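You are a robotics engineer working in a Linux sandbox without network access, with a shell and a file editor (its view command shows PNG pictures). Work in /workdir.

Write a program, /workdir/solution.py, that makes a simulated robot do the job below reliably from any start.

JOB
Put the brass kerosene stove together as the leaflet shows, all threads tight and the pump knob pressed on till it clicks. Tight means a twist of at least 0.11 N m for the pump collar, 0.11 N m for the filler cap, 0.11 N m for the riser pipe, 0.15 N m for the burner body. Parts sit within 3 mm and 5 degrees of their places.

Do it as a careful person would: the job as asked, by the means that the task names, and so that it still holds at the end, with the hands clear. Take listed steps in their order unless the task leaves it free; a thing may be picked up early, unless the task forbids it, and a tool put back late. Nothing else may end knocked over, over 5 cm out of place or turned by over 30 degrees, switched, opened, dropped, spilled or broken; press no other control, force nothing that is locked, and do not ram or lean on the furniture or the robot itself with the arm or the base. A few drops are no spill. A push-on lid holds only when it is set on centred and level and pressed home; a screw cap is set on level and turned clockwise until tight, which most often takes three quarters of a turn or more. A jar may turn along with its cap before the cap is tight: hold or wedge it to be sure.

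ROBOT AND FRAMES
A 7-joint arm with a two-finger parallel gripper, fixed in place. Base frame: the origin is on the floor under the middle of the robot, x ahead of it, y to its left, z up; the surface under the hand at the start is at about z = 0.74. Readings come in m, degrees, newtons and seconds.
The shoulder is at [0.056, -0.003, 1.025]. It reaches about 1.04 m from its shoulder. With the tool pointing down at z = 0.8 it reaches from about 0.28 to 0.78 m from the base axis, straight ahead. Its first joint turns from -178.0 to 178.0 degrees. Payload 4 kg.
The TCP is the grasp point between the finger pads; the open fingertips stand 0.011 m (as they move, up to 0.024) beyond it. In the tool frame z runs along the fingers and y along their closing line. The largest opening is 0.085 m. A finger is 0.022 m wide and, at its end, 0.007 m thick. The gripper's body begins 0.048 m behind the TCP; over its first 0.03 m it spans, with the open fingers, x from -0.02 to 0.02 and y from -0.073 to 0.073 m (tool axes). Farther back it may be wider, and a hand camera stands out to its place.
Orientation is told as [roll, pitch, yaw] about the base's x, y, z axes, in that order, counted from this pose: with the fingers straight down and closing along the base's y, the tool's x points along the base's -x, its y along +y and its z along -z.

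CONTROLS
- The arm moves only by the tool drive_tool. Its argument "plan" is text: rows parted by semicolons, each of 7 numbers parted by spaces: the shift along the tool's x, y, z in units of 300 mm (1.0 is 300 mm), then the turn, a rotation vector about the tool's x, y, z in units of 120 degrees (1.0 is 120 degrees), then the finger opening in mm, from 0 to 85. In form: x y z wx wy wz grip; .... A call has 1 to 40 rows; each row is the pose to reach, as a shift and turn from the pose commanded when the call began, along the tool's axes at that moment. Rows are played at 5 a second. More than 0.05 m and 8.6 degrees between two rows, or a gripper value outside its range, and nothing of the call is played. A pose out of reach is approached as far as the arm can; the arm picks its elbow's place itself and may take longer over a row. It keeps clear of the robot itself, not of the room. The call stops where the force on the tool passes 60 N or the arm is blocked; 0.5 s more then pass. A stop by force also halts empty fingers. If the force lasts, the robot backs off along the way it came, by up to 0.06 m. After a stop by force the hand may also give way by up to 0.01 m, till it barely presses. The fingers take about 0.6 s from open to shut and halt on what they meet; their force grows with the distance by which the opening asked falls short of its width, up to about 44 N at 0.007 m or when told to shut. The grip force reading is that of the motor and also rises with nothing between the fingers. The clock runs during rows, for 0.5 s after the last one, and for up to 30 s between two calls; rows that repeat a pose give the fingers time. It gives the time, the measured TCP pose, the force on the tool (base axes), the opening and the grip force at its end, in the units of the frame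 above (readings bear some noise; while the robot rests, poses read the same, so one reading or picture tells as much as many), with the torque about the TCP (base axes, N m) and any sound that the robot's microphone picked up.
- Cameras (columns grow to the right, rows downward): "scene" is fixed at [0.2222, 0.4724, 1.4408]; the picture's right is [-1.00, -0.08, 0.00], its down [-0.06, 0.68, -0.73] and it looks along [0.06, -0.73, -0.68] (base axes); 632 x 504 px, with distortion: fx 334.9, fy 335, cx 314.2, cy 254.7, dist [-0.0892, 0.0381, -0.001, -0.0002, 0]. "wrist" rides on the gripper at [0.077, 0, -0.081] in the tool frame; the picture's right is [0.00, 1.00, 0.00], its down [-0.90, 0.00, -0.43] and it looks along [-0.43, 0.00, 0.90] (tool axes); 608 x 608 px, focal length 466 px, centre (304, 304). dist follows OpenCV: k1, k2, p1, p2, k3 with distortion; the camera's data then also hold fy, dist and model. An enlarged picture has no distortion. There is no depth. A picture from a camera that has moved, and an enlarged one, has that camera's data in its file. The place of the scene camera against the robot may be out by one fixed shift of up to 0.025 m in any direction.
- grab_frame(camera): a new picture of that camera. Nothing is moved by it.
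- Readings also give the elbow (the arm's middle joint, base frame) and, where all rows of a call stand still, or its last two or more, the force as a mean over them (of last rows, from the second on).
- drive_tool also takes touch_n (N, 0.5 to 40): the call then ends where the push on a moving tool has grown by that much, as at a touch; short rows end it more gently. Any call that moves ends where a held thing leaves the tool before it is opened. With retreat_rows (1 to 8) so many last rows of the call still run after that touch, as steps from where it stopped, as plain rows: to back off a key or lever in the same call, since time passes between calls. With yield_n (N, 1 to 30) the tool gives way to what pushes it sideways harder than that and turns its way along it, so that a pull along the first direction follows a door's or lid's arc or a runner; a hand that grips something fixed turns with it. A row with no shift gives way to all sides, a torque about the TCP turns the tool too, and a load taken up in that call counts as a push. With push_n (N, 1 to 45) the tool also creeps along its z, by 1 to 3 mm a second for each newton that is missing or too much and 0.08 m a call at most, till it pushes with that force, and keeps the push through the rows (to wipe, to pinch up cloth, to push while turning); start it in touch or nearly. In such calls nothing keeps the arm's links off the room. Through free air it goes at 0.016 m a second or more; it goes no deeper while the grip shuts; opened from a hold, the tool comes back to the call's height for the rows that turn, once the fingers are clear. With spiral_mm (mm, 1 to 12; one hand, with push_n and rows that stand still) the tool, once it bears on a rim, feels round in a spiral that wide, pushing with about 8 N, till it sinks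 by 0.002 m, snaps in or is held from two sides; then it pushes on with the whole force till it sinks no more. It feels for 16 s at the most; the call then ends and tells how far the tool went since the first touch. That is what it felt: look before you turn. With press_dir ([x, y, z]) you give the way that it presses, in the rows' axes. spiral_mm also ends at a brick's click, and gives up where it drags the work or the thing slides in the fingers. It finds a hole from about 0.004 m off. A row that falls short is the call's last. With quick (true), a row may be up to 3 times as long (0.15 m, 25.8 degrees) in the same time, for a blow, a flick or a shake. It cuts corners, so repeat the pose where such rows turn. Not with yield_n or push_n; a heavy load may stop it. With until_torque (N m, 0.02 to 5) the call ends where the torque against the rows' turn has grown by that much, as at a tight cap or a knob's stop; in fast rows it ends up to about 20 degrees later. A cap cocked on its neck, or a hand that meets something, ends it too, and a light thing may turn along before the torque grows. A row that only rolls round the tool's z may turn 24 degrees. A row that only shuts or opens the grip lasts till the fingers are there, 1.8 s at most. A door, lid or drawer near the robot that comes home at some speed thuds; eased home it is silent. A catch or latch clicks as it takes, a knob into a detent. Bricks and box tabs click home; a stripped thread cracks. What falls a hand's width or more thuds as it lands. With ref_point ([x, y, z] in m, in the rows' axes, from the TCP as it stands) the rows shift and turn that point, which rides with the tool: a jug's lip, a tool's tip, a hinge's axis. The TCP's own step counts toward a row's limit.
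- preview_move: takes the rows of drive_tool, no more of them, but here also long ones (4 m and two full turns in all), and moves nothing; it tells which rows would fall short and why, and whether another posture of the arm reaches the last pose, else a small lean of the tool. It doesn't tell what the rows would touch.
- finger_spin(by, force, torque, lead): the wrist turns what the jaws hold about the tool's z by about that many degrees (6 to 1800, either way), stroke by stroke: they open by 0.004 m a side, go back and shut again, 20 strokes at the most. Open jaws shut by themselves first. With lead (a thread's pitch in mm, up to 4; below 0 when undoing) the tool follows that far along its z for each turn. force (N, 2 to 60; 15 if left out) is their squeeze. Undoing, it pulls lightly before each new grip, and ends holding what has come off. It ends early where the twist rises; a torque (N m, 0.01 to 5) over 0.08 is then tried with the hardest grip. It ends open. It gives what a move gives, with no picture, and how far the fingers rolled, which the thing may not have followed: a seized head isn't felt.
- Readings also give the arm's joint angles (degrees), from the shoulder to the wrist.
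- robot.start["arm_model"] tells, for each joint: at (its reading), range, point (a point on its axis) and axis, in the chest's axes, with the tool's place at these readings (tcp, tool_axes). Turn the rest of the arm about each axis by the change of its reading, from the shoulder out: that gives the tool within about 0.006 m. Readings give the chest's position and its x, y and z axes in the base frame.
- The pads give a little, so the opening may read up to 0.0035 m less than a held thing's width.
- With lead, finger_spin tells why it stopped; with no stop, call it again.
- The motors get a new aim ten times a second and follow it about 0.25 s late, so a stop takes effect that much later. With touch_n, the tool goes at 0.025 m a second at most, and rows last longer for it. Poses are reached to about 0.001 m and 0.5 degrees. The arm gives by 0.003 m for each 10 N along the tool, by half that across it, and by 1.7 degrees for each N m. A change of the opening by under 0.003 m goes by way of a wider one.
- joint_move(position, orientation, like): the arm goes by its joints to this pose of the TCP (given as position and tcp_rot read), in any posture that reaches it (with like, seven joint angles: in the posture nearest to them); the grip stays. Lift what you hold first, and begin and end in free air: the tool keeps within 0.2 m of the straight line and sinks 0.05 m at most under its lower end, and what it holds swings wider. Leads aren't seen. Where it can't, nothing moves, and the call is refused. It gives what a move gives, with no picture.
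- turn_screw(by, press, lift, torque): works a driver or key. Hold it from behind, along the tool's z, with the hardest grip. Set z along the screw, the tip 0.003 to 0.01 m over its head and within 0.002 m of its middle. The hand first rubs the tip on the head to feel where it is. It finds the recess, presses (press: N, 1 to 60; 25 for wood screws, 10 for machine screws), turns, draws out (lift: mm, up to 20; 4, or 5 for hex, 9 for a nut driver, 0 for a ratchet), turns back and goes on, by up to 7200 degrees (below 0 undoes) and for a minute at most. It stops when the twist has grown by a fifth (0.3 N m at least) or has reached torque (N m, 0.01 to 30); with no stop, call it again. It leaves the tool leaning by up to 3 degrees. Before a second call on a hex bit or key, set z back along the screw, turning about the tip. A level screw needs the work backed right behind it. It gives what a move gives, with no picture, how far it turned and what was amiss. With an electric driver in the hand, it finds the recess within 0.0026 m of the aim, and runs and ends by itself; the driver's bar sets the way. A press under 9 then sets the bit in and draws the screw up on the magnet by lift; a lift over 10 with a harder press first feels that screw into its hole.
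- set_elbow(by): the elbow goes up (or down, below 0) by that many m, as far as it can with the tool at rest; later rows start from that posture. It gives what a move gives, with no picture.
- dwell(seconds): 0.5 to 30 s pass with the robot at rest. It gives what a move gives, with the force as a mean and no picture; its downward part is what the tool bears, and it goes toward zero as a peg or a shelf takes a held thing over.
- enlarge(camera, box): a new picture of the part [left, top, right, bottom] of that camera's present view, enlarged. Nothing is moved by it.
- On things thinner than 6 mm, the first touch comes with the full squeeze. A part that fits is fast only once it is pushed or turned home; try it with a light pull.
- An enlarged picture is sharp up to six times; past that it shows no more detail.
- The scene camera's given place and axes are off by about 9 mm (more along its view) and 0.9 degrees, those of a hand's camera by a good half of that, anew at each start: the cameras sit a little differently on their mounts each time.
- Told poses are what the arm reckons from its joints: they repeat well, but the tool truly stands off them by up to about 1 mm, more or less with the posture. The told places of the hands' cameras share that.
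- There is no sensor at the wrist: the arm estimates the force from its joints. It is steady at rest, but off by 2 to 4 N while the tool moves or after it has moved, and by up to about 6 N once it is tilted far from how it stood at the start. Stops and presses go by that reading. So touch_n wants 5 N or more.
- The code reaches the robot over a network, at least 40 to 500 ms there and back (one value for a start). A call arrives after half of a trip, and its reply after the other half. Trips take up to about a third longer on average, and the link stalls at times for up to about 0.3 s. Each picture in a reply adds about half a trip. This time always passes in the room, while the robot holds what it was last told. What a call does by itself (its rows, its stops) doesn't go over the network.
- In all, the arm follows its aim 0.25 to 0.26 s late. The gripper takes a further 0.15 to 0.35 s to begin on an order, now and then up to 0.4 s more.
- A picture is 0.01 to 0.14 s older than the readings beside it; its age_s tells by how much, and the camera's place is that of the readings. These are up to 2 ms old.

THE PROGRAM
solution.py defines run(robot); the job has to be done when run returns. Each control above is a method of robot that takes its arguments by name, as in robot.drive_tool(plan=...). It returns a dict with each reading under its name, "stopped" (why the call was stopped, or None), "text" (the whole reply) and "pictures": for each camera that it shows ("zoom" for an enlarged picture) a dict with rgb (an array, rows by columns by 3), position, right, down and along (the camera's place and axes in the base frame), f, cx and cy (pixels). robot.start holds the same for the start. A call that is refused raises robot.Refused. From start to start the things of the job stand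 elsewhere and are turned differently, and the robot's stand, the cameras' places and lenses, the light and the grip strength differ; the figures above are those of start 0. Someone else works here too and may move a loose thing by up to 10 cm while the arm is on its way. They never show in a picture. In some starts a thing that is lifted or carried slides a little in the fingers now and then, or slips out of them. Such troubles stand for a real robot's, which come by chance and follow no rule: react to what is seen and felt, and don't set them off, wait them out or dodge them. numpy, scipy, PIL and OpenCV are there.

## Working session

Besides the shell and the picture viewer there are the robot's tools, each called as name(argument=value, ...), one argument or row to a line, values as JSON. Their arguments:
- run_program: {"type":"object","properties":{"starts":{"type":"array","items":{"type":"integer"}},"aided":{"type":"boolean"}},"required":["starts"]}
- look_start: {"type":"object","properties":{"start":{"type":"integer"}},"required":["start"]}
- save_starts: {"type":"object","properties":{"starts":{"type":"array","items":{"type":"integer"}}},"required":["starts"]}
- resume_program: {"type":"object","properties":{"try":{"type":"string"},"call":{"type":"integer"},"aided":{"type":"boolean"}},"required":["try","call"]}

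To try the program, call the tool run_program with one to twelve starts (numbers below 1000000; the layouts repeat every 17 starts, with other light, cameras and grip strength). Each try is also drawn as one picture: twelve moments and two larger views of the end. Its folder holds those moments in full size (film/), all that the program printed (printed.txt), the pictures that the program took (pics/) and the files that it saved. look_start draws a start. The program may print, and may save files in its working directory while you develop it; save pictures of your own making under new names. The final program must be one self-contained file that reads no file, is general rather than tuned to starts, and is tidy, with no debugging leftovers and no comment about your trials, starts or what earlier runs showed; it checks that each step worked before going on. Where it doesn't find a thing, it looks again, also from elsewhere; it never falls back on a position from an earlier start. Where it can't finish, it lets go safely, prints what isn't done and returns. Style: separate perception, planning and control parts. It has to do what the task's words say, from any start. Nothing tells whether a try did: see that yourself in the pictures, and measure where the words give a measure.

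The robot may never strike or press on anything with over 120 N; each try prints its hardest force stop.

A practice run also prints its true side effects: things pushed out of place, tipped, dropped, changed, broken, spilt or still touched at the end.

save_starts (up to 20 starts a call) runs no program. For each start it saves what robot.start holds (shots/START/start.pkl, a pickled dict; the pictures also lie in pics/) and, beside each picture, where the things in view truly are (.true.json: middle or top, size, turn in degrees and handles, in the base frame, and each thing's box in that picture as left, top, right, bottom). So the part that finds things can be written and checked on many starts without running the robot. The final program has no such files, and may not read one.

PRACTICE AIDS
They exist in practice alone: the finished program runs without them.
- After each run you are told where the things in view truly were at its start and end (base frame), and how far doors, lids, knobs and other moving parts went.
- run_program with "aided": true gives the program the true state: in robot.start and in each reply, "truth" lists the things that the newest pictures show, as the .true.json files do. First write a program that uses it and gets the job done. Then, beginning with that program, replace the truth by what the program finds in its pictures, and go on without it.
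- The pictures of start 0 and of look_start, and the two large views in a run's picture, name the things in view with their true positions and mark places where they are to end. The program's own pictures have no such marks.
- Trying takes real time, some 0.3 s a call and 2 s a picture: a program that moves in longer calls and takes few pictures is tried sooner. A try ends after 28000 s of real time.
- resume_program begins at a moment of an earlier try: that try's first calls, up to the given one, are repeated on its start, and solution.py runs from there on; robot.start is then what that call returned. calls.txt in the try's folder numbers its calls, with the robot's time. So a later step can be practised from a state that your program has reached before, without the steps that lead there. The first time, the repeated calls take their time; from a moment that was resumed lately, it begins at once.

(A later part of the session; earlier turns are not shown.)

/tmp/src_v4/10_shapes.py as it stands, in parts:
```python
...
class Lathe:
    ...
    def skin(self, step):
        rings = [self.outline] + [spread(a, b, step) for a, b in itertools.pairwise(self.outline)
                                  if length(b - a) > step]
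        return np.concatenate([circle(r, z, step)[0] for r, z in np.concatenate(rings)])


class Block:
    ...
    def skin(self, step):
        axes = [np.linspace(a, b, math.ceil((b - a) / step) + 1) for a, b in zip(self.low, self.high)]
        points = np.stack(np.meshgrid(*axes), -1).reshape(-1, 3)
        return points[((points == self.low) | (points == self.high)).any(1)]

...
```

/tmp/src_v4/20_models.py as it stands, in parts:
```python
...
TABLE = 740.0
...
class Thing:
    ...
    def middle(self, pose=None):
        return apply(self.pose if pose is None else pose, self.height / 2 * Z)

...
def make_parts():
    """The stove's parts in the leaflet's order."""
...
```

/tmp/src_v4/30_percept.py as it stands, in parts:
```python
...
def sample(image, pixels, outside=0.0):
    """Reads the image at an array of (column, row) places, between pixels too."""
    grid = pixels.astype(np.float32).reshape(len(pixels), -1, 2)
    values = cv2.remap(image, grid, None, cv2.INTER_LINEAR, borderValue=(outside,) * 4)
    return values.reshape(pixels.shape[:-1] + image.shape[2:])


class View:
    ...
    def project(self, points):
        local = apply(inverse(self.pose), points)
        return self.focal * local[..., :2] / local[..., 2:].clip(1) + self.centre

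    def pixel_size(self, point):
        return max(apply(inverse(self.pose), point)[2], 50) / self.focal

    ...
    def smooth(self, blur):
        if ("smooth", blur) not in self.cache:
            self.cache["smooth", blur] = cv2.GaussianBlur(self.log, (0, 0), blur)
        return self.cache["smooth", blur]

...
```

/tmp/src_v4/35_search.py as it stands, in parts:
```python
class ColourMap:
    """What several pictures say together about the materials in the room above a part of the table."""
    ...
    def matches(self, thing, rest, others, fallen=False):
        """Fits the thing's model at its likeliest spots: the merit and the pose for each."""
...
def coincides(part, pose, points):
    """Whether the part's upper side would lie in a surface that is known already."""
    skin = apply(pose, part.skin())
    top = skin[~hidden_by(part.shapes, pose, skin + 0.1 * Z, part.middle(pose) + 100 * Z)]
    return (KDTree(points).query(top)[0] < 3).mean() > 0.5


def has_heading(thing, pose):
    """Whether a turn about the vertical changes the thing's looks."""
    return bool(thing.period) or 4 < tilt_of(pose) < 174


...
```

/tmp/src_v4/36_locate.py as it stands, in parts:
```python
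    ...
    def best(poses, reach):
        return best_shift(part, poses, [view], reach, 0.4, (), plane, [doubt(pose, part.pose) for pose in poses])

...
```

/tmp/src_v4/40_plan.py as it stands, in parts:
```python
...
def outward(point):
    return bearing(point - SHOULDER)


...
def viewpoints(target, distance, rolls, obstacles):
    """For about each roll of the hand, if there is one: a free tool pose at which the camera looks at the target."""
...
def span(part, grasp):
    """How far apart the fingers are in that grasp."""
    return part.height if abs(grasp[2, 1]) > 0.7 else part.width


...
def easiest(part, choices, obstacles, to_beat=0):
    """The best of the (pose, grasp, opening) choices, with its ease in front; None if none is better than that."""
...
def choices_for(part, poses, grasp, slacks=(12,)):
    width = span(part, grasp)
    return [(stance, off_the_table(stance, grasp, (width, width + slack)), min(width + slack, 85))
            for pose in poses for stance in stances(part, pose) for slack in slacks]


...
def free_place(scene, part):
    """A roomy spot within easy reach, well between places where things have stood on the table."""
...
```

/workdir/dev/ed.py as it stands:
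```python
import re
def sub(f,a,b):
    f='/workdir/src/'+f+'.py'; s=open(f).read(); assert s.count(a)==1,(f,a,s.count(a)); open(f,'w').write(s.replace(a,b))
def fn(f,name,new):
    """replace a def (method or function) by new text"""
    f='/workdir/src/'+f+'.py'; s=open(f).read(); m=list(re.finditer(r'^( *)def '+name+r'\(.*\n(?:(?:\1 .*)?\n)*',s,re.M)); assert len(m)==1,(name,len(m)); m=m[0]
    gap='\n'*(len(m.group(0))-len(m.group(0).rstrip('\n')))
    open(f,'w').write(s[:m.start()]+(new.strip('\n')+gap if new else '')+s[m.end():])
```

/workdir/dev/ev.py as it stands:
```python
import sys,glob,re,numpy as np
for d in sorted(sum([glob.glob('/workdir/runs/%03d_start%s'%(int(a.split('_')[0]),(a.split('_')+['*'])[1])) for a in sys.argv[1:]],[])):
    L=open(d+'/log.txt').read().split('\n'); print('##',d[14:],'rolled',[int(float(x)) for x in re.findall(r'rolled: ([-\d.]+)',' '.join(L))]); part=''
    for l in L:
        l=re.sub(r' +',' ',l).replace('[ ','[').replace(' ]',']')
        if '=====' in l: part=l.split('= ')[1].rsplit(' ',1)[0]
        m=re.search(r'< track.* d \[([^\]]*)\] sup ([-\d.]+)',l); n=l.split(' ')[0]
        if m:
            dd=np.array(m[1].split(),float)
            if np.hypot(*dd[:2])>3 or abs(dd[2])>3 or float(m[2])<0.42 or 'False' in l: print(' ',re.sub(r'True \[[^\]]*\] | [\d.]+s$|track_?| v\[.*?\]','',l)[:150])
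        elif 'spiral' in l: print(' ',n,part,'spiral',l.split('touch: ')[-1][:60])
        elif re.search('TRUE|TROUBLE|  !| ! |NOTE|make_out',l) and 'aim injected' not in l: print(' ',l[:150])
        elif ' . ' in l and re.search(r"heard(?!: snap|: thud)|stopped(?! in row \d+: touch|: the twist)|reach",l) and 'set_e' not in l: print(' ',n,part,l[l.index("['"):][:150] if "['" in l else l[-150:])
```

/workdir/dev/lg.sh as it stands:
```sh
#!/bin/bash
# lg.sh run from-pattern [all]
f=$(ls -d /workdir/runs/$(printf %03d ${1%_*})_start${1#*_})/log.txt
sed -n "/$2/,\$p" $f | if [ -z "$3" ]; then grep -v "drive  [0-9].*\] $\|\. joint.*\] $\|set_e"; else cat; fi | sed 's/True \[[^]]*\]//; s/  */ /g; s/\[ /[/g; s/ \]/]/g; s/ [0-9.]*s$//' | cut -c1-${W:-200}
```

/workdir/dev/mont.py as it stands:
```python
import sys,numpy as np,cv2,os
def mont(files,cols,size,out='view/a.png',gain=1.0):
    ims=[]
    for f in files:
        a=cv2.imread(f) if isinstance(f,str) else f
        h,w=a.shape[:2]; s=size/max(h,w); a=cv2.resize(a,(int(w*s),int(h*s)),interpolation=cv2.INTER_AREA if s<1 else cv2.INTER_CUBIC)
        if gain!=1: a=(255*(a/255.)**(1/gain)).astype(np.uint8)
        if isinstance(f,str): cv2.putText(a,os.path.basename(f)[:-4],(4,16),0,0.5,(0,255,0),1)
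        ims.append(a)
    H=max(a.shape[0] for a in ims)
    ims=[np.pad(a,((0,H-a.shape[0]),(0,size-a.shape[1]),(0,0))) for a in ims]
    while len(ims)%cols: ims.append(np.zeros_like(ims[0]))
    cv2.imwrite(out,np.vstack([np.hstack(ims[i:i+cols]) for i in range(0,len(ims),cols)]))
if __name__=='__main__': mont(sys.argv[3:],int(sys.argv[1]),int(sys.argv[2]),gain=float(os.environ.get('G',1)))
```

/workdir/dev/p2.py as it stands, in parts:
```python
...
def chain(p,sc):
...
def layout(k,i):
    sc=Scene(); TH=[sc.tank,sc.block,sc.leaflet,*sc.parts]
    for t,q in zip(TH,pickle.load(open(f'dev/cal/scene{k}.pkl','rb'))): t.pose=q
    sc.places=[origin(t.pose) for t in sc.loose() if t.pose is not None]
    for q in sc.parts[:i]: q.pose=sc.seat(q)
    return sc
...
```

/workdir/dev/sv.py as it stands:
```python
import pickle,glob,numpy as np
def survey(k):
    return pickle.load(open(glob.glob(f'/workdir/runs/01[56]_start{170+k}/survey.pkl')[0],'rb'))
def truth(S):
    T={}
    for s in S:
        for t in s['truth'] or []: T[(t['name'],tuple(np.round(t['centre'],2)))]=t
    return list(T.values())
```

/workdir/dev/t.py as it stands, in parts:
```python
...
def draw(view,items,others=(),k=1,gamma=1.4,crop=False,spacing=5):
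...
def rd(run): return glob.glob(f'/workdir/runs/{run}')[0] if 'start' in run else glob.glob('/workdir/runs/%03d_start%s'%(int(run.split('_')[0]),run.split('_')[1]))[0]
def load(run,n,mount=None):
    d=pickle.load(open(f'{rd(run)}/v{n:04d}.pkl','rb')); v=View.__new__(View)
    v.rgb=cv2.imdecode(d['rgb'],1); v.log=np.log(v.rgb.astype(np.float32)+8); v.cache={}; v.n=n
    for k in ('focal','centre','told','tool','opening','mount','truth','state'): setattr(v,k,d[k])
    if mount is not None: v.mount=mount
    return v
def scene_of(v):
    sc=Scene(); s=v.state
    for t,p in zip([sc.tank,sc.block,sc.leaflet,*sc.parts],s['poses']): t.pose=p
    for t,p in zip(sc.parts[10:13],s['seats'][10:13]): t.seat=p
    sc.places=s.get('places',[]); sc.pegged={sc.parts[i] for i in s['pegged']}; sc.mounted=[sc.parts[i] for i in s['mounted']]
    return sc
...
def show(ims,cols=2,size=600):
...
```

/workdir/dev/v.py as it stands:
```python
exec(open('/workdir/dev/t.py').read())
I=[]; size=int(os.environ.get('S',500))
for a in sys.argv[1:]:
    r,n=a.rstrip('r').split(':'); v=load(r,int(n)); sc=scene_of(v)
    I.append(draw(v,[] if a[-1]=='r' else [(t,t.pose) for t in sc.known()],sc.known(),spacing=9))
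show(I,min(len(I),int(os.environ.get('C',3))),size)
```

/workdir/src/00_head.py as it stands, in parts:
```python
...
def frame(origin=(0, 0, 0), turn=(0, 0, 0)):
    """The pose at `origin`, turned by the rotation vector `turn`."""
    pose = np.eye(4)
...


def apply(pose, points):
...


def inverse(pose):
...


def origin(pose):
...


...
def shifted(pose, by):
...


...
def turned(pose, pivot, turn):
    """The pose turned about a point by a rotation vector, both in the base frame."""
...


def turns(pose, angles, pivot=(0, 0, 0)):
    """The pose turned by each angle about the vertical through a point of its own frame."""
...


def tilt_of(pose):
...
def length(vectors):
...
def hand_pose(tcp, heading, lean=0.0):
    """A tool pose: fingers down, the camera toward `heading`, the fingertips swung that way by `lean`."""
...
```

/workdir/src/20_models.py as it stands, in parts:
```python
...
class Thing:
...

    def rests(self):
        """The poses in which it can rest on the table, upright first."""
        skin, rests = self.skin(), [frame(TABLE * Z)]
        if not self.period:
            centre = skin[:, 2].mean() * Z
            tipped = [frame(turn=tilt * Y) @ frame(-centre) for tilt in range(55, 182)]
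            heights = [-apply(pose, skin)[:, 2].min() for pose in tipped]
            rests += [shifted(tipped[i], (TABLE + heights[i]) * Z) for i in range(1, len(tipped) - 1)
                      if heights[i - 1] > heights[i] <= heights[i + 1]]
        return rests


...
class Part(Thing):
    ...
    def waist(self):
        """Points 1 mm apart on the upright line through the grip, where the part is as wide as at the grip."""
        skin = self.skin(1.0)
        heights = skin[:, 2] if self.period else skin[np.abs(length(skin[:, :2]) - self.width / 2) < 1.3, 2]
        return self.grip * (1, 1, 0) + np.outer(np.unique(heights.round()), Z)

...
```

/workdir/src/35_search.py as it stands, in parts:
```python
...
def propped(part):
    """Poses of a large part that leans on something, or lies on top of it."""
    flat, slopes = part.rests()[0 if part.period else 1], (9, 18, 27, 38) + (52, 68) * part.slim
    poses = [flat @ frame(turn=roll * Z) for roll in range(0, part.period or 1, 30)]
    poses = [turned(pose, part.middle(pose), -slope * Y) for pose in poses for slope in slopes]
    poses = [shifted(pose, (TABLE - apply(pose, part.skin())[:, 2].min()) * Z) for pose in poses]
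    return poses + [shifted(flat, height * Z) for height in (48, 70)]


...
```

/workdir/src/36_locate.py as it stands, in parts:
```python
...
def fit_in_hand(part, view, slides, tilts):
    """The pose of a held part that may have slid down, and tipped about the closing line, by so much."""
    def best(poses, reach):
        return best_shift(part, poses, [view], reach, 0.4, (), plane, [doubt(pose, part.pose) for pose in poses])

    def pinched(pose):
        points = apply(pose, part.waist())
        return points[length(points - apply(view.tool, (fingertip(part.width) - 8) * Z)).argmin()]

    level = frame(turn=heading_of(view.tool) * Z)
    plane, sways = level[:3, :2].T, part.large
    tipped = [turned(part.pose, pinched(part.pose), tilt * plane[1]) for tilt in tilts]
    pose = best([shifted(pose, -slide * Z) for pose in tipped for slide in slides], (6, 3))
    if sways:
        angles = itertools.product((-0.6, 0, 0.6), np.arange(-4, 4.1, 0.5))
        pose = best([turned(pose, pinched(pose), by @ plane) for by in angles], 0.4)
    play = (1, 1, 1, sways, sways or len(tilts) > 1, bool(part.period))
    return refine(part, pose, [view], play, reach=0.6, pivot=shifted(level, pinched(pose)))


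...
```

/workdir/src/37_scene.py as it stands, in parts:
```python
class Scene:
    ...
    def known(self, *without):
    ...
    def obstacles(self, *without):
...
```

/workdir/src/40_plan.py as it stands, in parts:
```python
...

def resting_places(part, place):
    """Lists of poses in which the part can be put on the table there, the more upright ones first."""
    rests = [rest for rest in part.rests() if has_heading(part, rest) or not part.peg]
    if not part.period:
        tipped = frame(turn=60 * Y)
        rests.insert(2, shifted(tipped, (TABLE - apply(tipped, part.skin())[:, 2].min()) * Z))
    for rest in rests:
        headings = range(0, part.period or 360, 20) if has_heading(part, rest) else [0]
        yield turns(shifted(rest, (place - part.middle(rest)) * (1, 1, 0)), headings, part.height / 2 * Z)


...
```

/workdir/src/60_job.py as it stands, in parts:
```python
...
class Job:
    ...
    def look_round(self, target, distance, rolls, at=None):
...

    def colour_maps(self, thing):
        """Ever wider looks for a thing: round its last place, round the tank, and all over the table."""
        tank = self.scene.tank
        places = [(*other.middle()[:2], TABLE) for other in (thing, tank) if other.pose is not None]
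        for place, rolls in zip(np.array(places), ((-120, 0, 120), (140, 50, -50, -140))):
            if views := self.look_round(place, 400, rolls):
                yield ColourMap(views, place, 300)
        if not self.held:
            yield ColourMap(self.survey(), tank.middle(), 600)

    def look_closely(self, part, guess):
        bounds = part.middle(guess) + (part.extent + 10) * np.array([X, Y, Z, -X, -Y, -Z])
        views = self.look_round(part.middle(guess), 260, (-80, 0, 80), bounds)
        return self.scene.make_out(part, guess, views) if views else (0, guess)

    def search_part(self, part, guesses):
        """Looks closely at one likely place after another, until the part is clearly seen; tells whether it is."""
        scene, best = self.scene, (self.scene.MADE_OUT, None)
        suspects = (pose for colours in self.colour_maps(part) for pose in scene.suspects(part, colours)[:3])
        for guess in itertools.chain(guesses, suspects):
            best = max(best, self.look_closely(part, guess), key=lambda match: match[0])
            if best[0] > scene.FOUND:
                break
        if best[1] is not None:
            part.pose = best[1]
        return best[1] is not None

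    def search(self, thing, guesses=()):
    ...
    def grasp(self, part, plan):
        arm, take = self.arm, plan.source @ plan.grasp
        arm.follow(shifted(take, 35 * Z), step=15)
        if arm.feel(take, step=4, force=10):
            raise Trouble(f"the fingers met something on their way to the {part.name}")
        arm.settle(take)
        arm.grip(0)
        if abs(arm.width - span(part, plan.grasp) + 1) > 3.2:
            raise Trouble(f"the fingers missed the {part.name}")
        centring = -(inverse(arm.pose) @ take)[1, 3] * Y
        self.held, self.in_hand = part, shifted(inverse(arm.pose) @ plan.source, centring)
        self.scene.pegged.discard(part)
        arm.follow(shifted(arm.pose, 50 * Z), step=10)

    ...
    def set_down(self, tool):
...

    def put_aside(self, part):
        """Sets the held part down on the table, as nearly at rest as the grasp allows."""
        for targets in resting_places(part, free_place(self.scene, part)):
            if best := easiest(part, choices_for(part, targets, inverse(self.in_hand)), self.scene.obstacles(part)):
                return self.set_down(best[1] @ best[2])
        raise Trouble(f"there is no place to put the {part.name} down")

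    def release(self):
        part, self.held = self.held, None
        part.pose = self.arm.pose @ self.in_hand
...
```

```bash
cd /workdir && cat > /tmp/e.py <<'EOF'
exec(open('/workdir/dev/ed.py').read())
fn('40_plan','resting_places','''
def resting_places(part, place):
    """Lists of poses in which the part can be let go on the table there, those that end more upright first."""
    rests = [rest for rest in part.rests() if has_heading(part, rest) or not part.peg]
    if not part.period:
        rests += [part.grounded(frame(turn=tilt * Y)) for tilt in (60, 90)]
    for rest in sorted(rests, key=lambda pose: tilt_of(pose) > 135):
        headings = range(0, part.period or 360, 20) if has_heading(part, rest) else [0]
        yield turns(shifted(rest, (place - part.middle(rest)) * (1, 1, 0)), headings, part.height / 2 * Z)
''')
sub('20_models','''    def rests(self):''','''    def grounded(self, pose):
        """The pose, raised or lowered until the thing touches the table."""
        return shifted(pose, (TABLE - apply(pose, self.skin())[:, 2].min()) * Z)

    def rests(self):''')
sub('20_models','''            rests += [shifted(tipped[i], (TABLE + heights[i]) * Z) for i in range(1, len(tipped) - 1)
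''','''            rests += [self.grounded(tipped[i]) for i in range(1, len(tipped) - 1)
''')
sub('35_search','''    poses = [turned(pose, part.middle(pose), -slope * Y) for pose in poses for slope in slopes]
    poses = [shifted(pose, (TABLE - apply(pose, part.skin())[:, 2].min()) * Z) for pose in poses]
''','''    poses = [part.grounded(turned(pose, part.middle(pose), -slope * Y)) for pose in poses for slope in slopes]
''')
EOF
python3 /tmp/e.py; sed -i 's/for t in sc.loose() if t.pose is not None\]/for t in TH[1:] if t.pose is not None and not getattr(t,"peg",0)]/' dev/p2.py
cat > /tmp/e.py <<'EOF'
import sys; sys.argv=['x','real']
exec(open('/workdir/dev/p2.py').read())
for p in make_parts()[:11]: print(p.name,[round(tilt_of(r)) for r in p.rests()],end='; ')
v=load('28_26',239); sc=scene_of(v); print(chain(sc.parts[4],sc))
for k in range(0,17,2):
    sc=layout(k,4); p=sc.parts[4]; p.pose=shifted(p.rests()[-1],origin(p.pose)*(1,1,0)); print(k,chain(p,sc))
EOF
export OMP_NUM_THREADS=1; python3 /tmp/e.py;  python3 dev/ev.py 28_26 | cut -c1-140 | tail -22
```

```text
Still running in the background as job /tmp/bash_jobs.1000/7550cc14173d (pid 6777).
```

```bash
cat /tmp/bash_jobs.1000/7550cc14173d/stdout /tmp/bash_jobs.1000/7550cc14173d/stderr; ps aux --sort=-%cpu | head -5 | cut -c1-150; cat /workdir/dev/p2.py | sed -n 17,26p
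```

```text
USER       PID %CPU %MEM    VSZ   RSS TTY      STAT START   TIME COMMAND
root         1  0.3  0.3  66168 13924 ?        S<Ll 13:10   1:28 /process_api --firecracker-init --addr 0.0.0.0:2024 --max-ws-buffer-size 32768 --bloc
root      2508  0.2  0.0      0     0 ?        I    14:13   1:04 [kdamond.0]
    return out+' LOOP'
def layout(k,i):
    sc=Scene(); TH=[sc.tank,sc.block,sc.leaflet,*sc.parts]
    for t,q in zip(TH,pickle.load(open(f'dev/cal/scene{k}.pkl','rb'))): t.pose=q
    sc.places=[origin(t.pose) for t in TH[1:] if t.pose is not None and not getattr(t,"peg",0)]
    for q in sc.parts[:i]: q.pose=sc.seat(q)
    return sc
if __name__=='__main__' and sys.argv[1:2]!=['real']:
  for k in map(int,sys.argv[1:]):
    rng=np.random.default_rng(k)
```

```bash
kill -INT 6783; sleep 3; cat /tmp/bash_jobs.1000/7550cc14173d/stdout | cut -c1-400; tail -30 /tmp/bash_jobs.1000/7550cc14173d/stderr | cut -c1-200; ps aux --sort=-%cpu | head -2 | cut -c1-200
```

```text
filler cap [0, 91, 180]; riser pipe [0, 90, 180]; pump rod [0, 92, 180]; pump collar [0, 91, 180]; spirit cup [0, 78, 180]; burner body [0, 66, 90, 145, 180]; burner thimble [0, 90, 180]; flame cap [0, 90, 180]; wind shield [0, 90, 180]; pump knob [0, 73, 135, 180]; stove leg [0, 90, 180];  [-2>-4 c3 t180] [-4>-4 c3 t180] [-4>-4 c3 t180] [-4>-4 c3 t180] LOOP
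0  [-4>-4 c3 t180] [-4>-4 c3 t180] [-4>-4 c3 t180] [-4>-4 c3 t180] LOOP
2  [-4>-4 c3 t180] [-4>-4 c3 t180] [-4>-4 c3 t180] [-4>-4 c3 t180] LOOP
4  [-4>-4 c3 t180] [-4>-4 c3 t180] [-4>-4 c3 t180] [-4>-4 c3 t180] LOOP
6  [-4>-4 c3 t180] [-4>-4 c3 t180] [-4>-4 c3 t180] [-4>-4 c3 t180] LOOP
8  [-4>-4 c3 t180] [-4>-4 c3 t180] [-4>-4 c3 t180] [-4>-4 c3 t180] LOOP
10  [-4>-4 c3 t180] [-4>-4 c3 t180] [-4>-4 c3 t180] [-4>-4 c3 t180] LOOP
  620 < make_out spirit cup 0.64 [389. -371. 747.] err [0.3 -0.1 -1.] tilt 177.8/179 [616, 618, 620]
  630 TRUE MOVE spirit cup [0.388, -0.37, 0.781] [0.389, -0.371, 0.748] yaw -6.0 -6.0 tilt 180
  639 < make_out spirit cup 0.63 [389. -371. 747.] err [1.1 0.3 -0.2] tilt 178.1/180 [635, 637, 639]
  648 TRUE MOVE spirit cup [0.388, -0.371, 0.782] [0.389, -0.371, 0.748] yaw -4.0 -4.0 tilt 179
  657 < make_out spirit cup 0.64 [390. -371. 747.] err [0.6 -0.2 -1.2] tilt 177.6/179 [653, 655, 657]
  669 TRUE MOVE spirit cup [0.389, -0.372, 0.782] [0.389, -0.372, 0.748] yaw -4.0 -4.0 tilt 179
  678 < make_out spirit cup 0.63 [390. -372. 747.] err [0.5 -0.1 -1.] tilt 177.8/179 [674, 676, 678]
  690 TRUE MOVE spirit cup [0.389, -0.37, 0.782] [0.389, -0.371, 0.748] yaw -6.0 -6.0 tilt 180
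  699 < make_out spirit cup 0.64 [390. -371. 747.] err [0.9 -0.4 0.1] tilt 177.9/180 [695, 697, 699]
  699 TROUBLE in fetch the spirit cup won't stand up
  699 NOTE GAVE UP spirit cup
  700 NOTE [([0.389, -0.371, 0.747], 180)]
  709 TRUE MOVE pump knob [0.355, -0.502, 0.804] [0.346, -0.375, 0.753] yaw 132.0 137.0 tilt 0
  709 NOTE injected drop pump knob
  726 < make_out pump knob 0.82 [347. -376. 754.] err [0.8 -0.5 0.5] tilt 0.0/0 [722, 724, 726]
  733 TRUE MOVE spirit cup [0.389, -0.371, 0.747] [0.381, -0.38, 0.747] yaw -6.0 -6.0 tilt 180
  808 TRUE MOVE pan ring [0.575, -0.494, 0.8] [0.507, -0.427, 0.75] yaw -143.0 -149.0 tilt 0
  808 pan ring ['stopped in row 9: the held thing left the tool']
  808 TROUBLE in aim it slipped from the fingers
  851 TROUBLE in search the pan ring isn't to be seen
  851 NOTE GAVE UP pan ring
  852 NOTE [([0.507, -0.427, 0.75], 0)]
Traceback (most recent call last):
  File "/tmp/e.py", line 6, in <module>
    sc=layout(k,4); p=sc.parts[4]; p.pose=shifted(p.rests()[-1],origin(p.pose)*(1,1,0)); print(k,chain(p,sc))
                                                                                                 ~~~~~^^^^^^
  File "<string>", line 10, in chain
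  File "<string>", line 1225, in choose_transfer
  File "<string>", line 1206, in plan_transfer
  File "<string>", line 1186, in choices_for
  File "<string>", line 1133, in off_the_table
  File "<string>", line 1133, in <genexpr>
  File "<string>", line 1127, in lowest
  File "<string>", line 1127, in <genexpr>
KeyboardInterrupt
USER       PID %CPU %MEM    VSZ   RSS TTY      STAT START   TIME COMMAND
root         1  0.3  0.3  66168 13924 ?        S<Ll 13:10   1:28 /process_api --firecracker-init --addr 0.0.0.0:2024 --max-ws-buffer-size 32768 --block-local-connections --log-vsock-port 5002 --contro
```

```bash
cd /workdir && cat > /tmp/e.py <<'EOF'
exec(open('/workdir/dev/ed.py').read())
sub('20_models','''        heights = skin[:, 2] if self.period else skin[np.abs(length(skin[:, :2]) - self.width / 2) < 1.3, 2]
''','''        as_wide = np.abs(2 * length(skin[:, :2]) - self.width) < max(2.6, 0.11 * self.width)
        heights = skin[as_wide | bool(self.period), 2]
''')
sub('60_job','''        if abs(arm.width - span(part, plan.grasp) + 1) > 3.2:
''','''        if abs(arm.width - span(part, plan.grasp) + 1) > max(3.2, 0.12 * part.width):
''')
EOF
python3 /tmp/e.py
cat > /tmp/e1.py <<'EOF'
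import sys; sys.argv=['x','real']
exec(open('/workdir/dev/p2.py').read())
v=load('28_26',239); sc=scene_of(v); t0=time.time(); print(chain(sc.parts[4],sc),time.time()-t0,flush=True)
EOF
cat > /tmp/e2.py <<'EOF'
exec(open('/workdir/dev/t.py').read())
N=[n for n in range(808,852) if os.path.exists(rd('28_26')+f'/v{n:04d}.pkl')]; print(N)
V=[load('28_26',n) for n in N]; sc=scene_of(V[0]); p=sc.parts[13]; print(p.middle())
cm=ColourMap(V[:3],p.middle(),300)
for m,pose in cm.matches(p,p.rests()[0],sc.known(p),True): print(round(m,2),origin(pose),tilt_of(pose),coincides(p,pose,sc.obstacles(p)))
for m,pose in cm.matches(p,p.rests()[0],sc.known(p)): print('n',round(m,2),origin(pose),tilt_of(pose),coincides(p,pose,sc.obstacles(p)))
show([draw(v,[]) for v in V[:3]],3,450)
EOF
export OMP_NUM_THREADS=1; (timeout 200 python3 /tmp/e1.py & timeout 200 python3 /tmp/e2.py; wait)
```

```text
[816, 818, 820, 822, 824, 826, 828, 831, 833, 835, 837, 839, 841, 843, 845, 847, 849, 851]
[ 507.18 -414.11  924.51]
0.73 [ 513.   -436.6   739.59] 0.14205438892538375 False
0.08 [ 519.69 -420.81  739.5 ] 1.6045770402691757 False
0.08 [ 528.57 -442.48  739.65] 2.980580971804212 False
0.04 [ 597.06 -301.14  738.88] 0.7433709097518107 False
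n 0.73 [ 512.98 -436.56  740.  ] 0.0 False
n 0.03 [ 597.13 -301.83  740.  ] 0.0 False
n 0.11 [ 496.4  -429.47  740.  ] 0.0 False
n 0.03 [ 576.02 -291.73  740.  ] 0.0 False
 [-41>58 c1 t78] [38>-40 c5] 12.843060731887817
```

View /workdir/view/a.png

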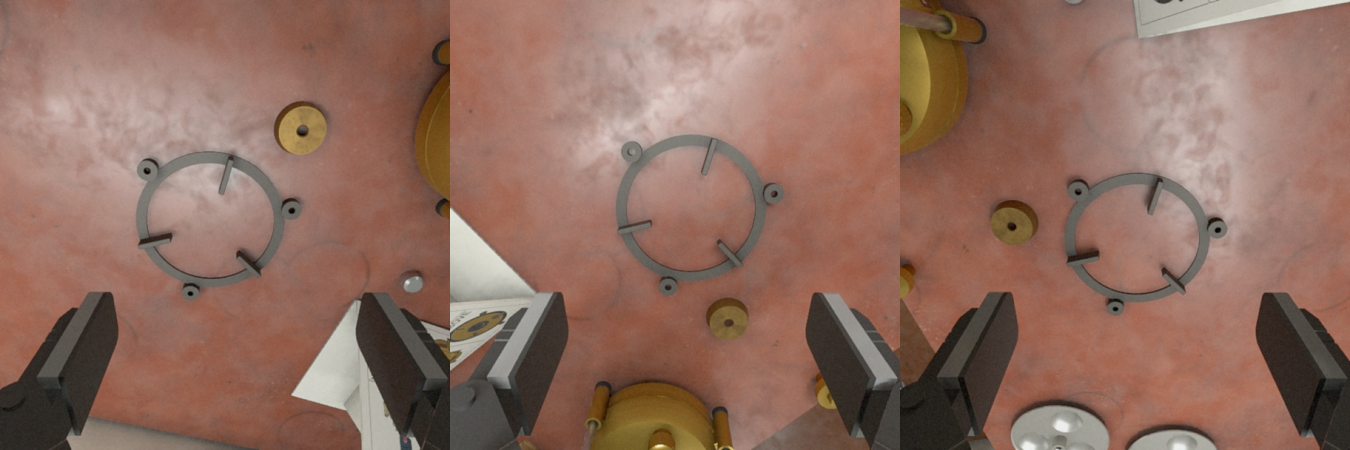

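```bash
cd /workdir && cat > /tmp/e2.py <<'EOF'
exec(open('/workdir/dev/t.py').read())
v=load('28_26',820); sc=scene_of(v); p=sc.parts[13]
print(len(list(viewpoints(np.array([513,-436,750.]),260,(-80,0,80),sc.obstacles()))),len(list(viewpoints(np.array([513,-436,750.]),260,(-80,0,80),sc.obstacles(p)))))
EOF
python3 /tmp/e2.py
cat > /tmp/e.py <<'EOF'
exec(open('/workdir/dev/ed.py').read())
sub('60_job','''        bounds = part.middle(guess) + (part.extent + 10) * np.array([X, Y, Z, -X, -Y, -Z])
        views = self.look_round(part.middle(guess), 260, (-80, 0, 80), bounds)
''','''        part.pose = guess
        bounds = part.middle() + (part.extent + 10) * np.array([X, Y, Z, -X, -Y, -Z])
        views = self.look_round(part.middle(), 260, (-80, 0, 80), bounds)
''')
sub('60_job','''        scene, best = self.scene, (self.scene.MADE_OUT, None)
''','''        scene, best = self.scene, (self.scene.MADE_OUT, part.pose)
''')
sub('60_job','''        if best[1] is not None:
            part.pose = best[1]
        return best[1] is not None
''','''        score, part.pose = best
        return score > scene.MADE_OUT
''')
sub('60_job','''    def colour_maps(self, thing):
        """Ever wider looks for a thing: round its last place, round the tank, and all over the table."""
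        tank = self.scene.tank
        places = [(*other.middle()[:2], TABLE) for other in (thing, tank) if other.pose is not None]
''','''    def colour_maps(self, thing):
        """Ever wider looks for a thing: round its last place, round the tank, and all over the table."""
        tank = self.scene.tank
        places = [(*other.middle()[:2], TABLE) for other in (thing, tank) if other.pose is not None]
''')
EOF
python3 /tmp/e.py; python3 dev/ev.py 28_28 | cut -c1-170 | tail -32
```

```text
0 3
## 028_start28 rolled [930, 150, 940, 120, 940, 120, 950, 136]
  47 TRUE MOVE filler cap [0.304, -0.414, 0.8] [0.32, -0.394, 0.75] yaw 28.0 28.0 tilt 0
  47 NOTE injected drop filler cap
  65 < make_out filler cap 0.91 [321. -394. 750.] err [1. -0.5 -0.2] tilt 0.0/0 [61, 63, 65]
  159 TRUE MOVE spirit cup [0.371, -0.314, 0.797] [0.391, -0.277, 0.747] yaw 157.0 155.0 tilt 0
  159 NOTE injected drop spirit cup
  177 < make_out spirit cup 0.72 [393. -278. 747.] err [1.5 -1.1 0.5] tilt 0.0/0 [172, 174, 177]
  206 TRUE MOVE burner body [0.553, -0.297, 0.812] [0.448, -0.301, 0.761] yaw 13.0 82.0 tilt 88
  206 NOTE injected drop burner body
  207 TRUE MOVE burner body [0.448, -0.301, 0.761] [0.459, -0.302, 0.757] yaw 82.0 37.0 tilt 63
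  216 < make_out burner body 0.24 [447. -136. 869.] err [-12.1 165.9 111.6] tilt 28.7/63 [212, 214, 216]
  230 < make_out burner body 0.51 [461. -302. 757.] err [1.8 -0.4 -0.4] tilt 62.9/63 [226, 228, 230]
  244 burner body spiral [-0.0004, 0.0003, 0.0001]', 'stopped in row 5: it sank and b
  297 TRUE MOVE wind shield [0.584, 0.091, 0.815] [0.557, 0.111, 0.765] yaw 177.0 180.0 tilt 0
  297 NOTE injected drop wind shield
  315 < make_out wind shield 0.74 [559. 111. 765.] err [1.6 -0.4 0.] tilt 0.0/0 [311, 313, 315]
  333 wind shield spiral [-0.0003, 0.0018, -0.0035]', 'stopped in row 5: it sank and 
  362 NOTE injected drop stove leg
  379 < make_out stove leg 0.60 [510. 18. 745.] err [0.7 -0.5 -0.2] tilt 90.0/90 [375, 377, 379]
  391 < held stove leg d [1.7 -4.9 -2.8] sup 0.62 err [1.6 -5.2 -2.5] tilt 0.5/0
  395 stove leg spiral [-0.0029, 0.0008, -0.0025]']
  397 stove leg spiral [-0.0028, 0.0005, -0.0024]']
  402 < held stove leg d [1. -5.9 0.] sup 0.63 err [2.5 -11.1 -7.4] tilt 0.7/2
  413 TROUBLE in insert the stove leg doesn't go onto its seat
  413 TROUBLE in put_aside there is no place to put the stove leg down
  413 TROUBLE in put_aside there is no place to put the stove leg down
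  413 TROUBLE in put_aside there is no place to put the stove leg down
  413 TROUBLE in put_aside there is no place to put the stove leg down
  413 TROUBLE in put_aside there is no place to put the stove leg down
  413 TROUBLE in put_aside there is no place to put the stove leg down
  413 NOTE GAVE UP stove leg
  414 NOTE [([0.53, -0.084, 0.919], 5), ([0.446, 0.197, 0.835], 0), ([0.451, 0.241, 0.835], 0)]
```

```bash
cd /workdir && W=170 dev/lg.sh 28_28 "^379 " all | sed -n 1,42p; S=600 C=2 python3 dev/v.py 28_28:390 28_28:391 28_28:401 28_28:402
```

```text
379 < make_out stove leg 0.60 [510. 18. 745.] err [0.7 -0.5 -0.2] tilt 90.0/90 [375, 377, 379]
379 > put_on stove leg
379 > fetch stove leg
379 > approach stove leg
380 . drive 1137.6 [507.6 22.6 817.5] [-0.1 33.9 -60.9] F [0.9 0.4 -0.5] w 32.0 j [-38. 122.] 
381 . set_e {'by': 0.2} 1139.5 [507.9 22.3 817.7] [-0.1 33.9 -60.9] F [0.2 0.2 0.] w 32.0 j [-5. 144.] ['out of reach, approached as far as the arm can: row 1']
383 < track stove leg d [0.2 0.4 0.] sup 0.65 v[382, 383] err [1.1 0. -0.2] tilt 90.0/90
383 > grasp stove leg
384 . drive 1141.0 [508.2 23.3 802.3] [-0.1 33.9 -60.9] F [0.2 1.4 -1.4] w 32.0 j [-6. 144.] 
385 . drive {'touch_n': 10} 1143.4 [508.1 22.1 766.6] [0.1 34.2 -60.3] F [0.1 1.6 1.4] w 32.0 j [-5. 146.] 
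386 . drive 1144.4 [508. 22.2 766.5] [0.1 34.2 -60.3] F [0.4 2. 1.5] w 32.0 j [-5. 146.] 
387 . drive 1145.8 [508. 22.2 766.5] [0.1 34.2 -60.3] F [1.3 0.9 1.8] w 9.9 j [-5. 146.] 
388 . drive 1147.7 [507.4 22.6 816.9] [0.1 34.2 -60.3] F [0.7 0.8 -1.4] w 9.9 j [-6. 144.] 
388 > insert stove leg
388 > aim stove leg
389 . drive 1152.9 [531.1 -86.8 919.5] [0.1 -55.9 -84.9] F [-1.4 0.7 -3.4] w 9.9 j [18. 46.] 
391 < track_held stove leg d [1.7 -4.9 -2.8] sup 0.62 v[391] err [1.6 -5.2 -2.5] tilt 0.5/0
391 < track tank d [-0.1 -0.1 0.] sup 0.64 v[390, 391] err [0.5 -1.6 1.5] tilt 0.0/0
391 > lower stove leg
392 . drive 1155.7 [528.3 -67.4 919.] [-0.8 -55.8 -84.1] F [0.4 1.7 -4.1] w 9.9 j [18. 47.] 
393 . drive {'touch_n': 7} 1157.7 [528.8 -67.3 892.5] [-0.8 -55.8 -84.1] F [1.3 2.8 -2.5] w 9.9 j [18. 44.] 
394 . drive {'touch_n': 7} 1160.1 [529.4 -66.9 885.8] [-0.7 -55.8 -84.1] F [0.8 2.9 -1.8] w 9.9 j [18. 43.] ['stopped in row 9: touch']
395 . drive {'push_n': 10, 'spiral_mm': 3} 1177.3 [526.4 -66.8 883.4] [0.1 -56.4 -85.9] F [1.6 1. 5.4] w 9.5 j [17. 42.] ['the tool went since the first touch: [-0.0029, 
396 . drive {'touch_n': 7} 1178.8 [526.2 -66.1 883.3] [-0.1 -56.2 -84.8] F [0.4 2.5 -0.8] w 9.5 j [17. 42.] ['stopped in row 5: touch']
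397 . drive {'push_n': 10, 'spiral_mm': 3} 1195.8 [523.9 -65.8 881.1] [0. -56.2 -84.4] F [2.4 2.4 3.8] w 9.5 j [16. 41.] ['the tool went since the first touch: [-0.0028, 
398 . drive {'touch_n': 7} 1197.2 [523.5 -66.1 881.1] [0.2 -56. -84.7] F [0.9 0.7 -1.5] w 9.5 j [16. 41.] ['stopped in row 4: touch']
399 . drive {'touch_n': 9} 1199.6 [523.1 -65.9 907.4] [-0.8 -55.5 -83.9] F [-0.4 1.5 -4.4] w 9.5 j [16. 44.] 
399 > aim stove leg
400 . drive 1202.5 [530.9 -86.8 919.4] [0.1 -56.2 -84.7] F [-0.4 2.2 -3.2] w 9.5 j [16. 45.] 
402 < track_held stove leg d [1. -5.9 0.] sup 0.63 v[402] err [2.5 -11.1 -7.4] tilt 0.7/2
402 < track tank d [-0. 0.1 0.] sup 0.64 v[401, 402] err [0.4 -1.5 1.5] tilt 0.0/0
402 > lower stove leg
403 . drive 1204.5 [527.3 -61.5 920.] [-0.8 -55.6 -84.1] F [1.7 0. -3.1] w 9.5 j [14. 45.] 
404 . drive {'touch_n': 7} 1206.4 [527.6 -61.9 892.] [-0.8 -55.7 -84.] F [1. 3.3 -1.8] w 9.5 j [16. 43.] 
405 . drive {'touch_n': 7} 1213.8 [527.8 -61. 842.6] [-0.7 -55.5 -84.1] F [-0.2 3.7 -2.4] w 9.5 j [15. 38.] 
406 . drive {'touch_n': 9} 1218.8 [527.4 -61.1 908.3] [-0.8 -55.6 -84.1] F [1.6 1.8 -2.3] w 9.5 j [15. 44.] 
406 > aim stove leg
407 . drive 1221.8 [531.4 -87. 918.9] [0.1 -56.3 -84.8] F [-1. 1.6 -2.7] w 9.5 j [16. 45.] 
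409 < track_held stove leg d [-0.4 -0.4 -2.] sup 0.59 v[409] err [2.7 -10.7 -8.9] tilt 0.7/4
409 < track tank d [0. -0.2 0.] sup 0.62 v[408, 409] err [0.5 -1.8 1.5] tilt 0.0/0
409 > lower stove leg
410 . drive 1224.5 [527.5 -60.7 919.1] [-0.7 -55.7 -84.2] F [-0.7 3.6 -3.8] w 9.5 j [15. 46.] 
```

View /workdir/view/a.png

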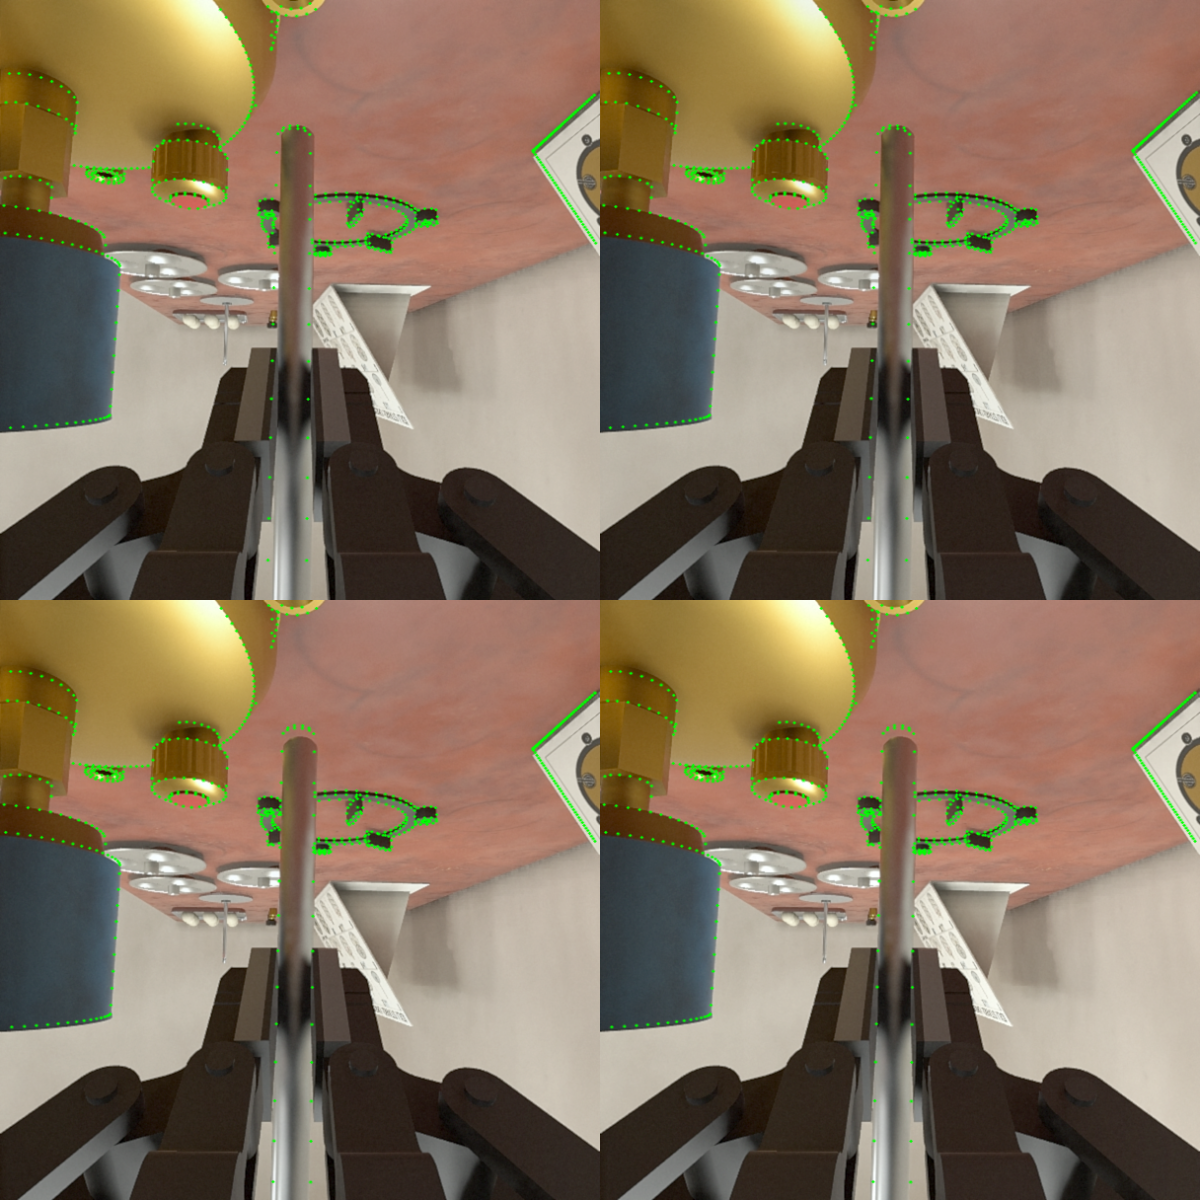

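```bash
cd /workdir && grep -H "track_held stove leg" runs/02[78]*/log.txt | sed 's/  */ /g; s/True \[[^]]*\]//' | cut -c1-150; cat > /tmp/e2.py <<'EOF'
exec(open('/workdir/dev/t.py').read())
for run,n in (('28_28',391),('28_23',510)):
    v=load(run,n); sc=scene_of(v); p=max(sc.parts[10:13],key=lambda p:p.pose[2,3])
    print(run,'rel tool',origin(inverse(v.tool)@p.pose),origin(v.mount))
    for z in (5,15,30,45,60,75,110,120):
        c=apply(p.pose,z*Z); u=v.project(c); ps=v.pixel_size(c)
        if u[1]>600: continue
        xs=np.arange(-9,9,.05); line=sample(v.smooth(1),np.stack([u[0]+xs/ps,0*xs+u[1]],1)); g=length(line[4:]-line[:-4]); xs=xs[2:-2]
        l=xs[np.argmax(g*(xs<-3)*(xs>-7))]; r=xs[np.argmax(g*(xs>3)*(xs<7.5))]; print(z,round(ps*v.focal),round(l,2),round(r,2),'dia',round(r-l,2))
EOF
python3 /tmp/e2.py
```

```text
runs/027_start18/log.txt:304 < track_held stove leg  d [ 0.3 0.6 -0.9] sup 0.51 v[304] err [ 0.2 0.2 -0.7] tilt 0.3/0 0.9s
runs/027_start18/log.txt:369 < track_held stove leg  d [ 2.5 -1.2 1. ] sup 0.49 v[369] err [ 3. -4.4 1. ] tilt 0.7/2 0.7s
runs/027_start18/log.txt:468 < track_held stove leg  d [-0.5 -2.1 -3. ] sup 0.58 v[468] err [-0.2 -2.4 -2.9] tilt 0.8/0 0.7s
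runs/027_start20/log.txt:556 < track_held stove leg  d [ 0.9 -0.8 0.9] sup 0.59 v[556] err [-0.5 -0. 1.1] tilt 0.2/0 1.0s
runs/028_start21/log.txt:558 < track_held stove leg  d [-0.2 1.3 0.8] sup 0.75 v[558] err [-0.2 0.7 -0.4] tilt 0.4/0 0.1s
runs/028_start21/log.txt:575 < track_held stove leg  d [0.4 1.1 0.9] sup 0.64 v[575] err [0. 1.3 1.6] tilt 0.4/0 0.1s
runs/028_start21/log.txt:625 < track_held stove leg  d [0.6 0.7 0.9] sup 0.77 v[625] err [-0.2 1.7 0.6] tilt 0.1/0 0.2s
runs/028_start23/log.txt:461 < track_held stove leg  d [-1. 0.3 0.9] sup 0.68 v[461] err [-1.2 0.6 0.3] tilt 0.2/0 0.2s
runs/028_start23/log.txt:510 < track_held stove leg  d [-1.7 3.9 -2.9] sup 0.55 v[510] err [-2.2 3.8 -1.6] tilt 0.1/0 0.8s
runs/028_start23/log.txt:535 < track_held stove leg  d [-1.3 0.9 0.8] sup 0.65 v[535] err [-0.8 0.7 0.3] tilt 0.4/0 0.1s
runs/028_start26/log.txt:754 < track_held stove leg  d [ 1.1 -0.3 0.9] sup 0.56 v[754] err [ 0.8 -0.3 0.4] tilt 0.2/0 1.2s
runs/028_start26/log.txt:772 < track_held stove leg  d [ 0.5 -0.6 0.9] sup 0.55 v[772] err [ 0.5 -1.2 0.2] tilt 0.3/0 1.1s
runs/028_start26/log.txt:791 < track_held stove leg  d [1.3 0.7 0. ] sup 0.58 v[791] err [ 0.7 -0.6 0. ] tilt 0.7/0 1.0s
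runs/028_start28/log.txt:391 < track_held stove leg  d [ 1.7 -4.9 -2.8] sup 0.62 v[391] err [ 1.6 -5.2 -2.5] tilt 0.5/0 1.0s
runs/028_start28/log.txt:402 < track_held stove leg  d [ 1. -5.9 0. ] sup 0.63 v[402] err [ 2.5 -11.1 -7.4] tilt 0.7/2 0.1s
runs/028_start28/log.txt:409 < track_held stove leg  d [-0.4 -0.4 -2. ] sup 0.59 v[409] err [ 2.7 -10.7 -8.9] tilt 0.7/4 0.9s
runs/028_start28/log.txt:427 < track_held stove leg  d [1.2 1. 1.9] sup 0.61 v[427] err [ 1.4 -0.8 1.6] tilt 0.2/0 1.3s
runs/028_start28/log.txt:446 < track_held stove leg  d [ 1.5 -0.2 0.9] sup 0.69 v[446] err [ 2. -0.7 1.1] tilt 0.3/0 0.1s
28_28 rel tool [58.23  0.51 65.87] [1.05 4.14 3.28]
5 137 -3.7 6.0 dia 9.7
15 135 -3.8 6.1 dia 9.9
30 133 -5.25 4.2 dia 9.45
45 131 -3.8 3.3 dia 7.1
60 128 -3.5 7.0 dia 10.5
75 126 -3.15 5.75 dia 8.9
110 120 -6.9 3.0 dia 9.9
120 119 -3.05 3.0 dia 6.05
28_23 rel tool [68.5   0.34 49.32] [ 2.19 -1.53  2.6 ]
5 118 -4.35 5.2 dia 9.55
15 116 -4.2 5.25 dia 9.45
30 114 -4.4 5.4 dia 9.8
45 112 -5.75 5.5 dia 11.25
60 109 -3.3 5.6 dia 8.9
75 107 -5.55 6.65 dia 12.2
110 102 -6.9 7.45 dia 14.35
```

```bash
cd /workdir && cat > /tmp/e.py <<'EOF'
exec(open('/workdir/dev/ed.py').read())
sub('36_locate','''    pose = best([shifted(pose, -slide * Z) for pose in tipped for slide in slides], (6, 3))
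''','''    from_above = tilt_of(view.tool) > 150
    pose = best([shifted(pose, -slide * Z) for pose in tipped for slide in slides], (6 if from_above else 0.8, 3))
''')
fn('60_job','put_aside','''
    def put_aside(self, part):
        """Sets the held part down on the table, as nearly at rest as the grasp allows."""
        place, grasp = free_place(self.scene, part), inverse(self.in_hand)
        for targets in resting_places(part, place):
            if best := easiest(part, choices_for(part, targets, grasp), self.scene.obstacles(part)):
                return self.set_down(best[1] @ best[2])
        return self.set_down(part.grounded(hand_pose(place, outward(place)) @ self.in_hand) @ grasp)
''')
EOF
python3 /tmp/e.py; python3 dev/ev.py 28_21 | cut -c1-150 | grep -i -A3 -B1 "thimble\|riser" | head -50
```

```text
  84 < make_out filler cap 0.72 [557. 411. 755.] err [-0.2 0.8 -0.4] tilt 89.8/90 [79, 81, 84]
  110 NOTE injected drop riser pipe
  128 < make_out riser pipe 0.32 [531. 289. 807.] err [81.9 -56.8 -1.6] tilt 29.8/0 [124, 126, 128]
  134 < make_out riser pipe 0.57 [458. 242. 768.] err [9.3 -104.4 -41.5] tilt 179.6/0 [130, 132, 134]
  137 <  riser pipe False [458.1 241.7 799.] d [0. 0. 0.] sup 0.06 err [9.3 -104.4 -41.5] tilt 179.6/0
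  154 < make_out riser pipe 0.77 [449. 347. 809.] err [-0.2 1.1 0.2] tilt 0.4/0 [150, 152, 154]
  182 NOTE injected drop pump rod
  201 < make_out pump rod 0.68 [450. 358. 832.] err [-0.2 0.6 -0.2] tilt 0.0/0 [197, 199, 201]
  252 TRUE MOVE spirit cup [0.531, 0.042, 0.798] [0.536, 0.097, 0.747] yaw -29.0 -22.0 tilt 0
--
  269 < make_out spirit cup 0.71 [536. 98. 748.] err [0.4 1. 0.5] tilt 0.0/0 [265, 267, 269]
  314 TRUE MOVE burner thimble [0.892, 0.044, 0.797] [0.729, 0.132, 0.751] yaw 51.0 56.0 tilt 18
  314 NOTE injected drop burner thimble
  330 < make_out burner thimble 0.78 [708. 409. 751.] err [-21.4 277.4 -0.1] tilt 96.0/18 [326, 328, 330]
  330 TROUBLE in approach the hand can't get at the burner thimble
  338 < make_out burner thimble 0.78 [707. 410. 751.] err [-21.7 277.9 -0.3] tilt 84.0/18 [334, 336, 338]
  338 TROUBLE in approach the hand can't get at the burner thimble
  346 < make_out burner thimble 0.77 [706. 411. 747.] err [-23.1 278.7 -4.3] tilt 96.3/18 [342, 344, 346]
  346 TROUBLE in approach the hand can't get at the burner thimble
  354 < make_out burner thimble 0.81 [706. 411. 745.] err [-23.1 278.7 -5.6] tilt 96.1/18 [350, 352, 354]
  354 TROUBLE in approach the hand can't get at the burner thimble
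  362 < make_out burner thimble 0.79 [707. 410. 746.] err [-22.4 277.8 -5.1] tilt 83.2/18 [358, 360, 362]
  362 TROUBLE in approach the hand can't get at the burner thimble
  370 < make_out burner thimble 0.84 [705. 411. 745.] err [-23.8 279. -6.] tilt 96.2/18 [366, 368, 370]
  370 TROUBLE in approach the hand can't get at the burner thimble
  378 < make_out burner thimble 0.87 [701. 415. 738.] err [-27.9 282.6 -12.6] tilt 83.6/18 [374, 376, 378]
  378 TROUBLE in approach the hand can't get at the burner thimble
  378 NOTE GAVE UP burner thimble
  379 NOTE [([0.729, 0.132, 0.751], 18)]
  380 burner thimble ['out of reach, approached as far as the arm can: row 8 (row 8: joint 4 at its end (1 is at the shoulder); short by 0.008 m and 0
  388 TRUE MOVE flame cap [0.228, 0.472, 0.802] [0.368, 0.359, 0.754] yaw 152.0 115.0 tilt 0
  388 NOTE injected drop flame cap
  405 < make_out flame cap 0.60 [368. 360. 751.] err [-0.4 0.8 -0.5] tilt 0.0/0 [402, 405]
--
  637 TROUBLE in grasp the fingers met something on their way to the pan ring
  638 TRUE MOVE burner thimble [0.726, 0.134, 0.752] [0.723, 0.137, 0.752] yaw 60.0 60.0 tilt 17
  647 < make_out pan ring 0.80 [792. 156. 750.] err [-0.7 1.3 0.] tilt 0.0/0 [643, 645, 647]
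  657 TRUE MOVE burner thimble [0.724, 0.139, 0.752] [0.73, 0.133, 0.754] yaw 59.0 52.0 tilt 63
```

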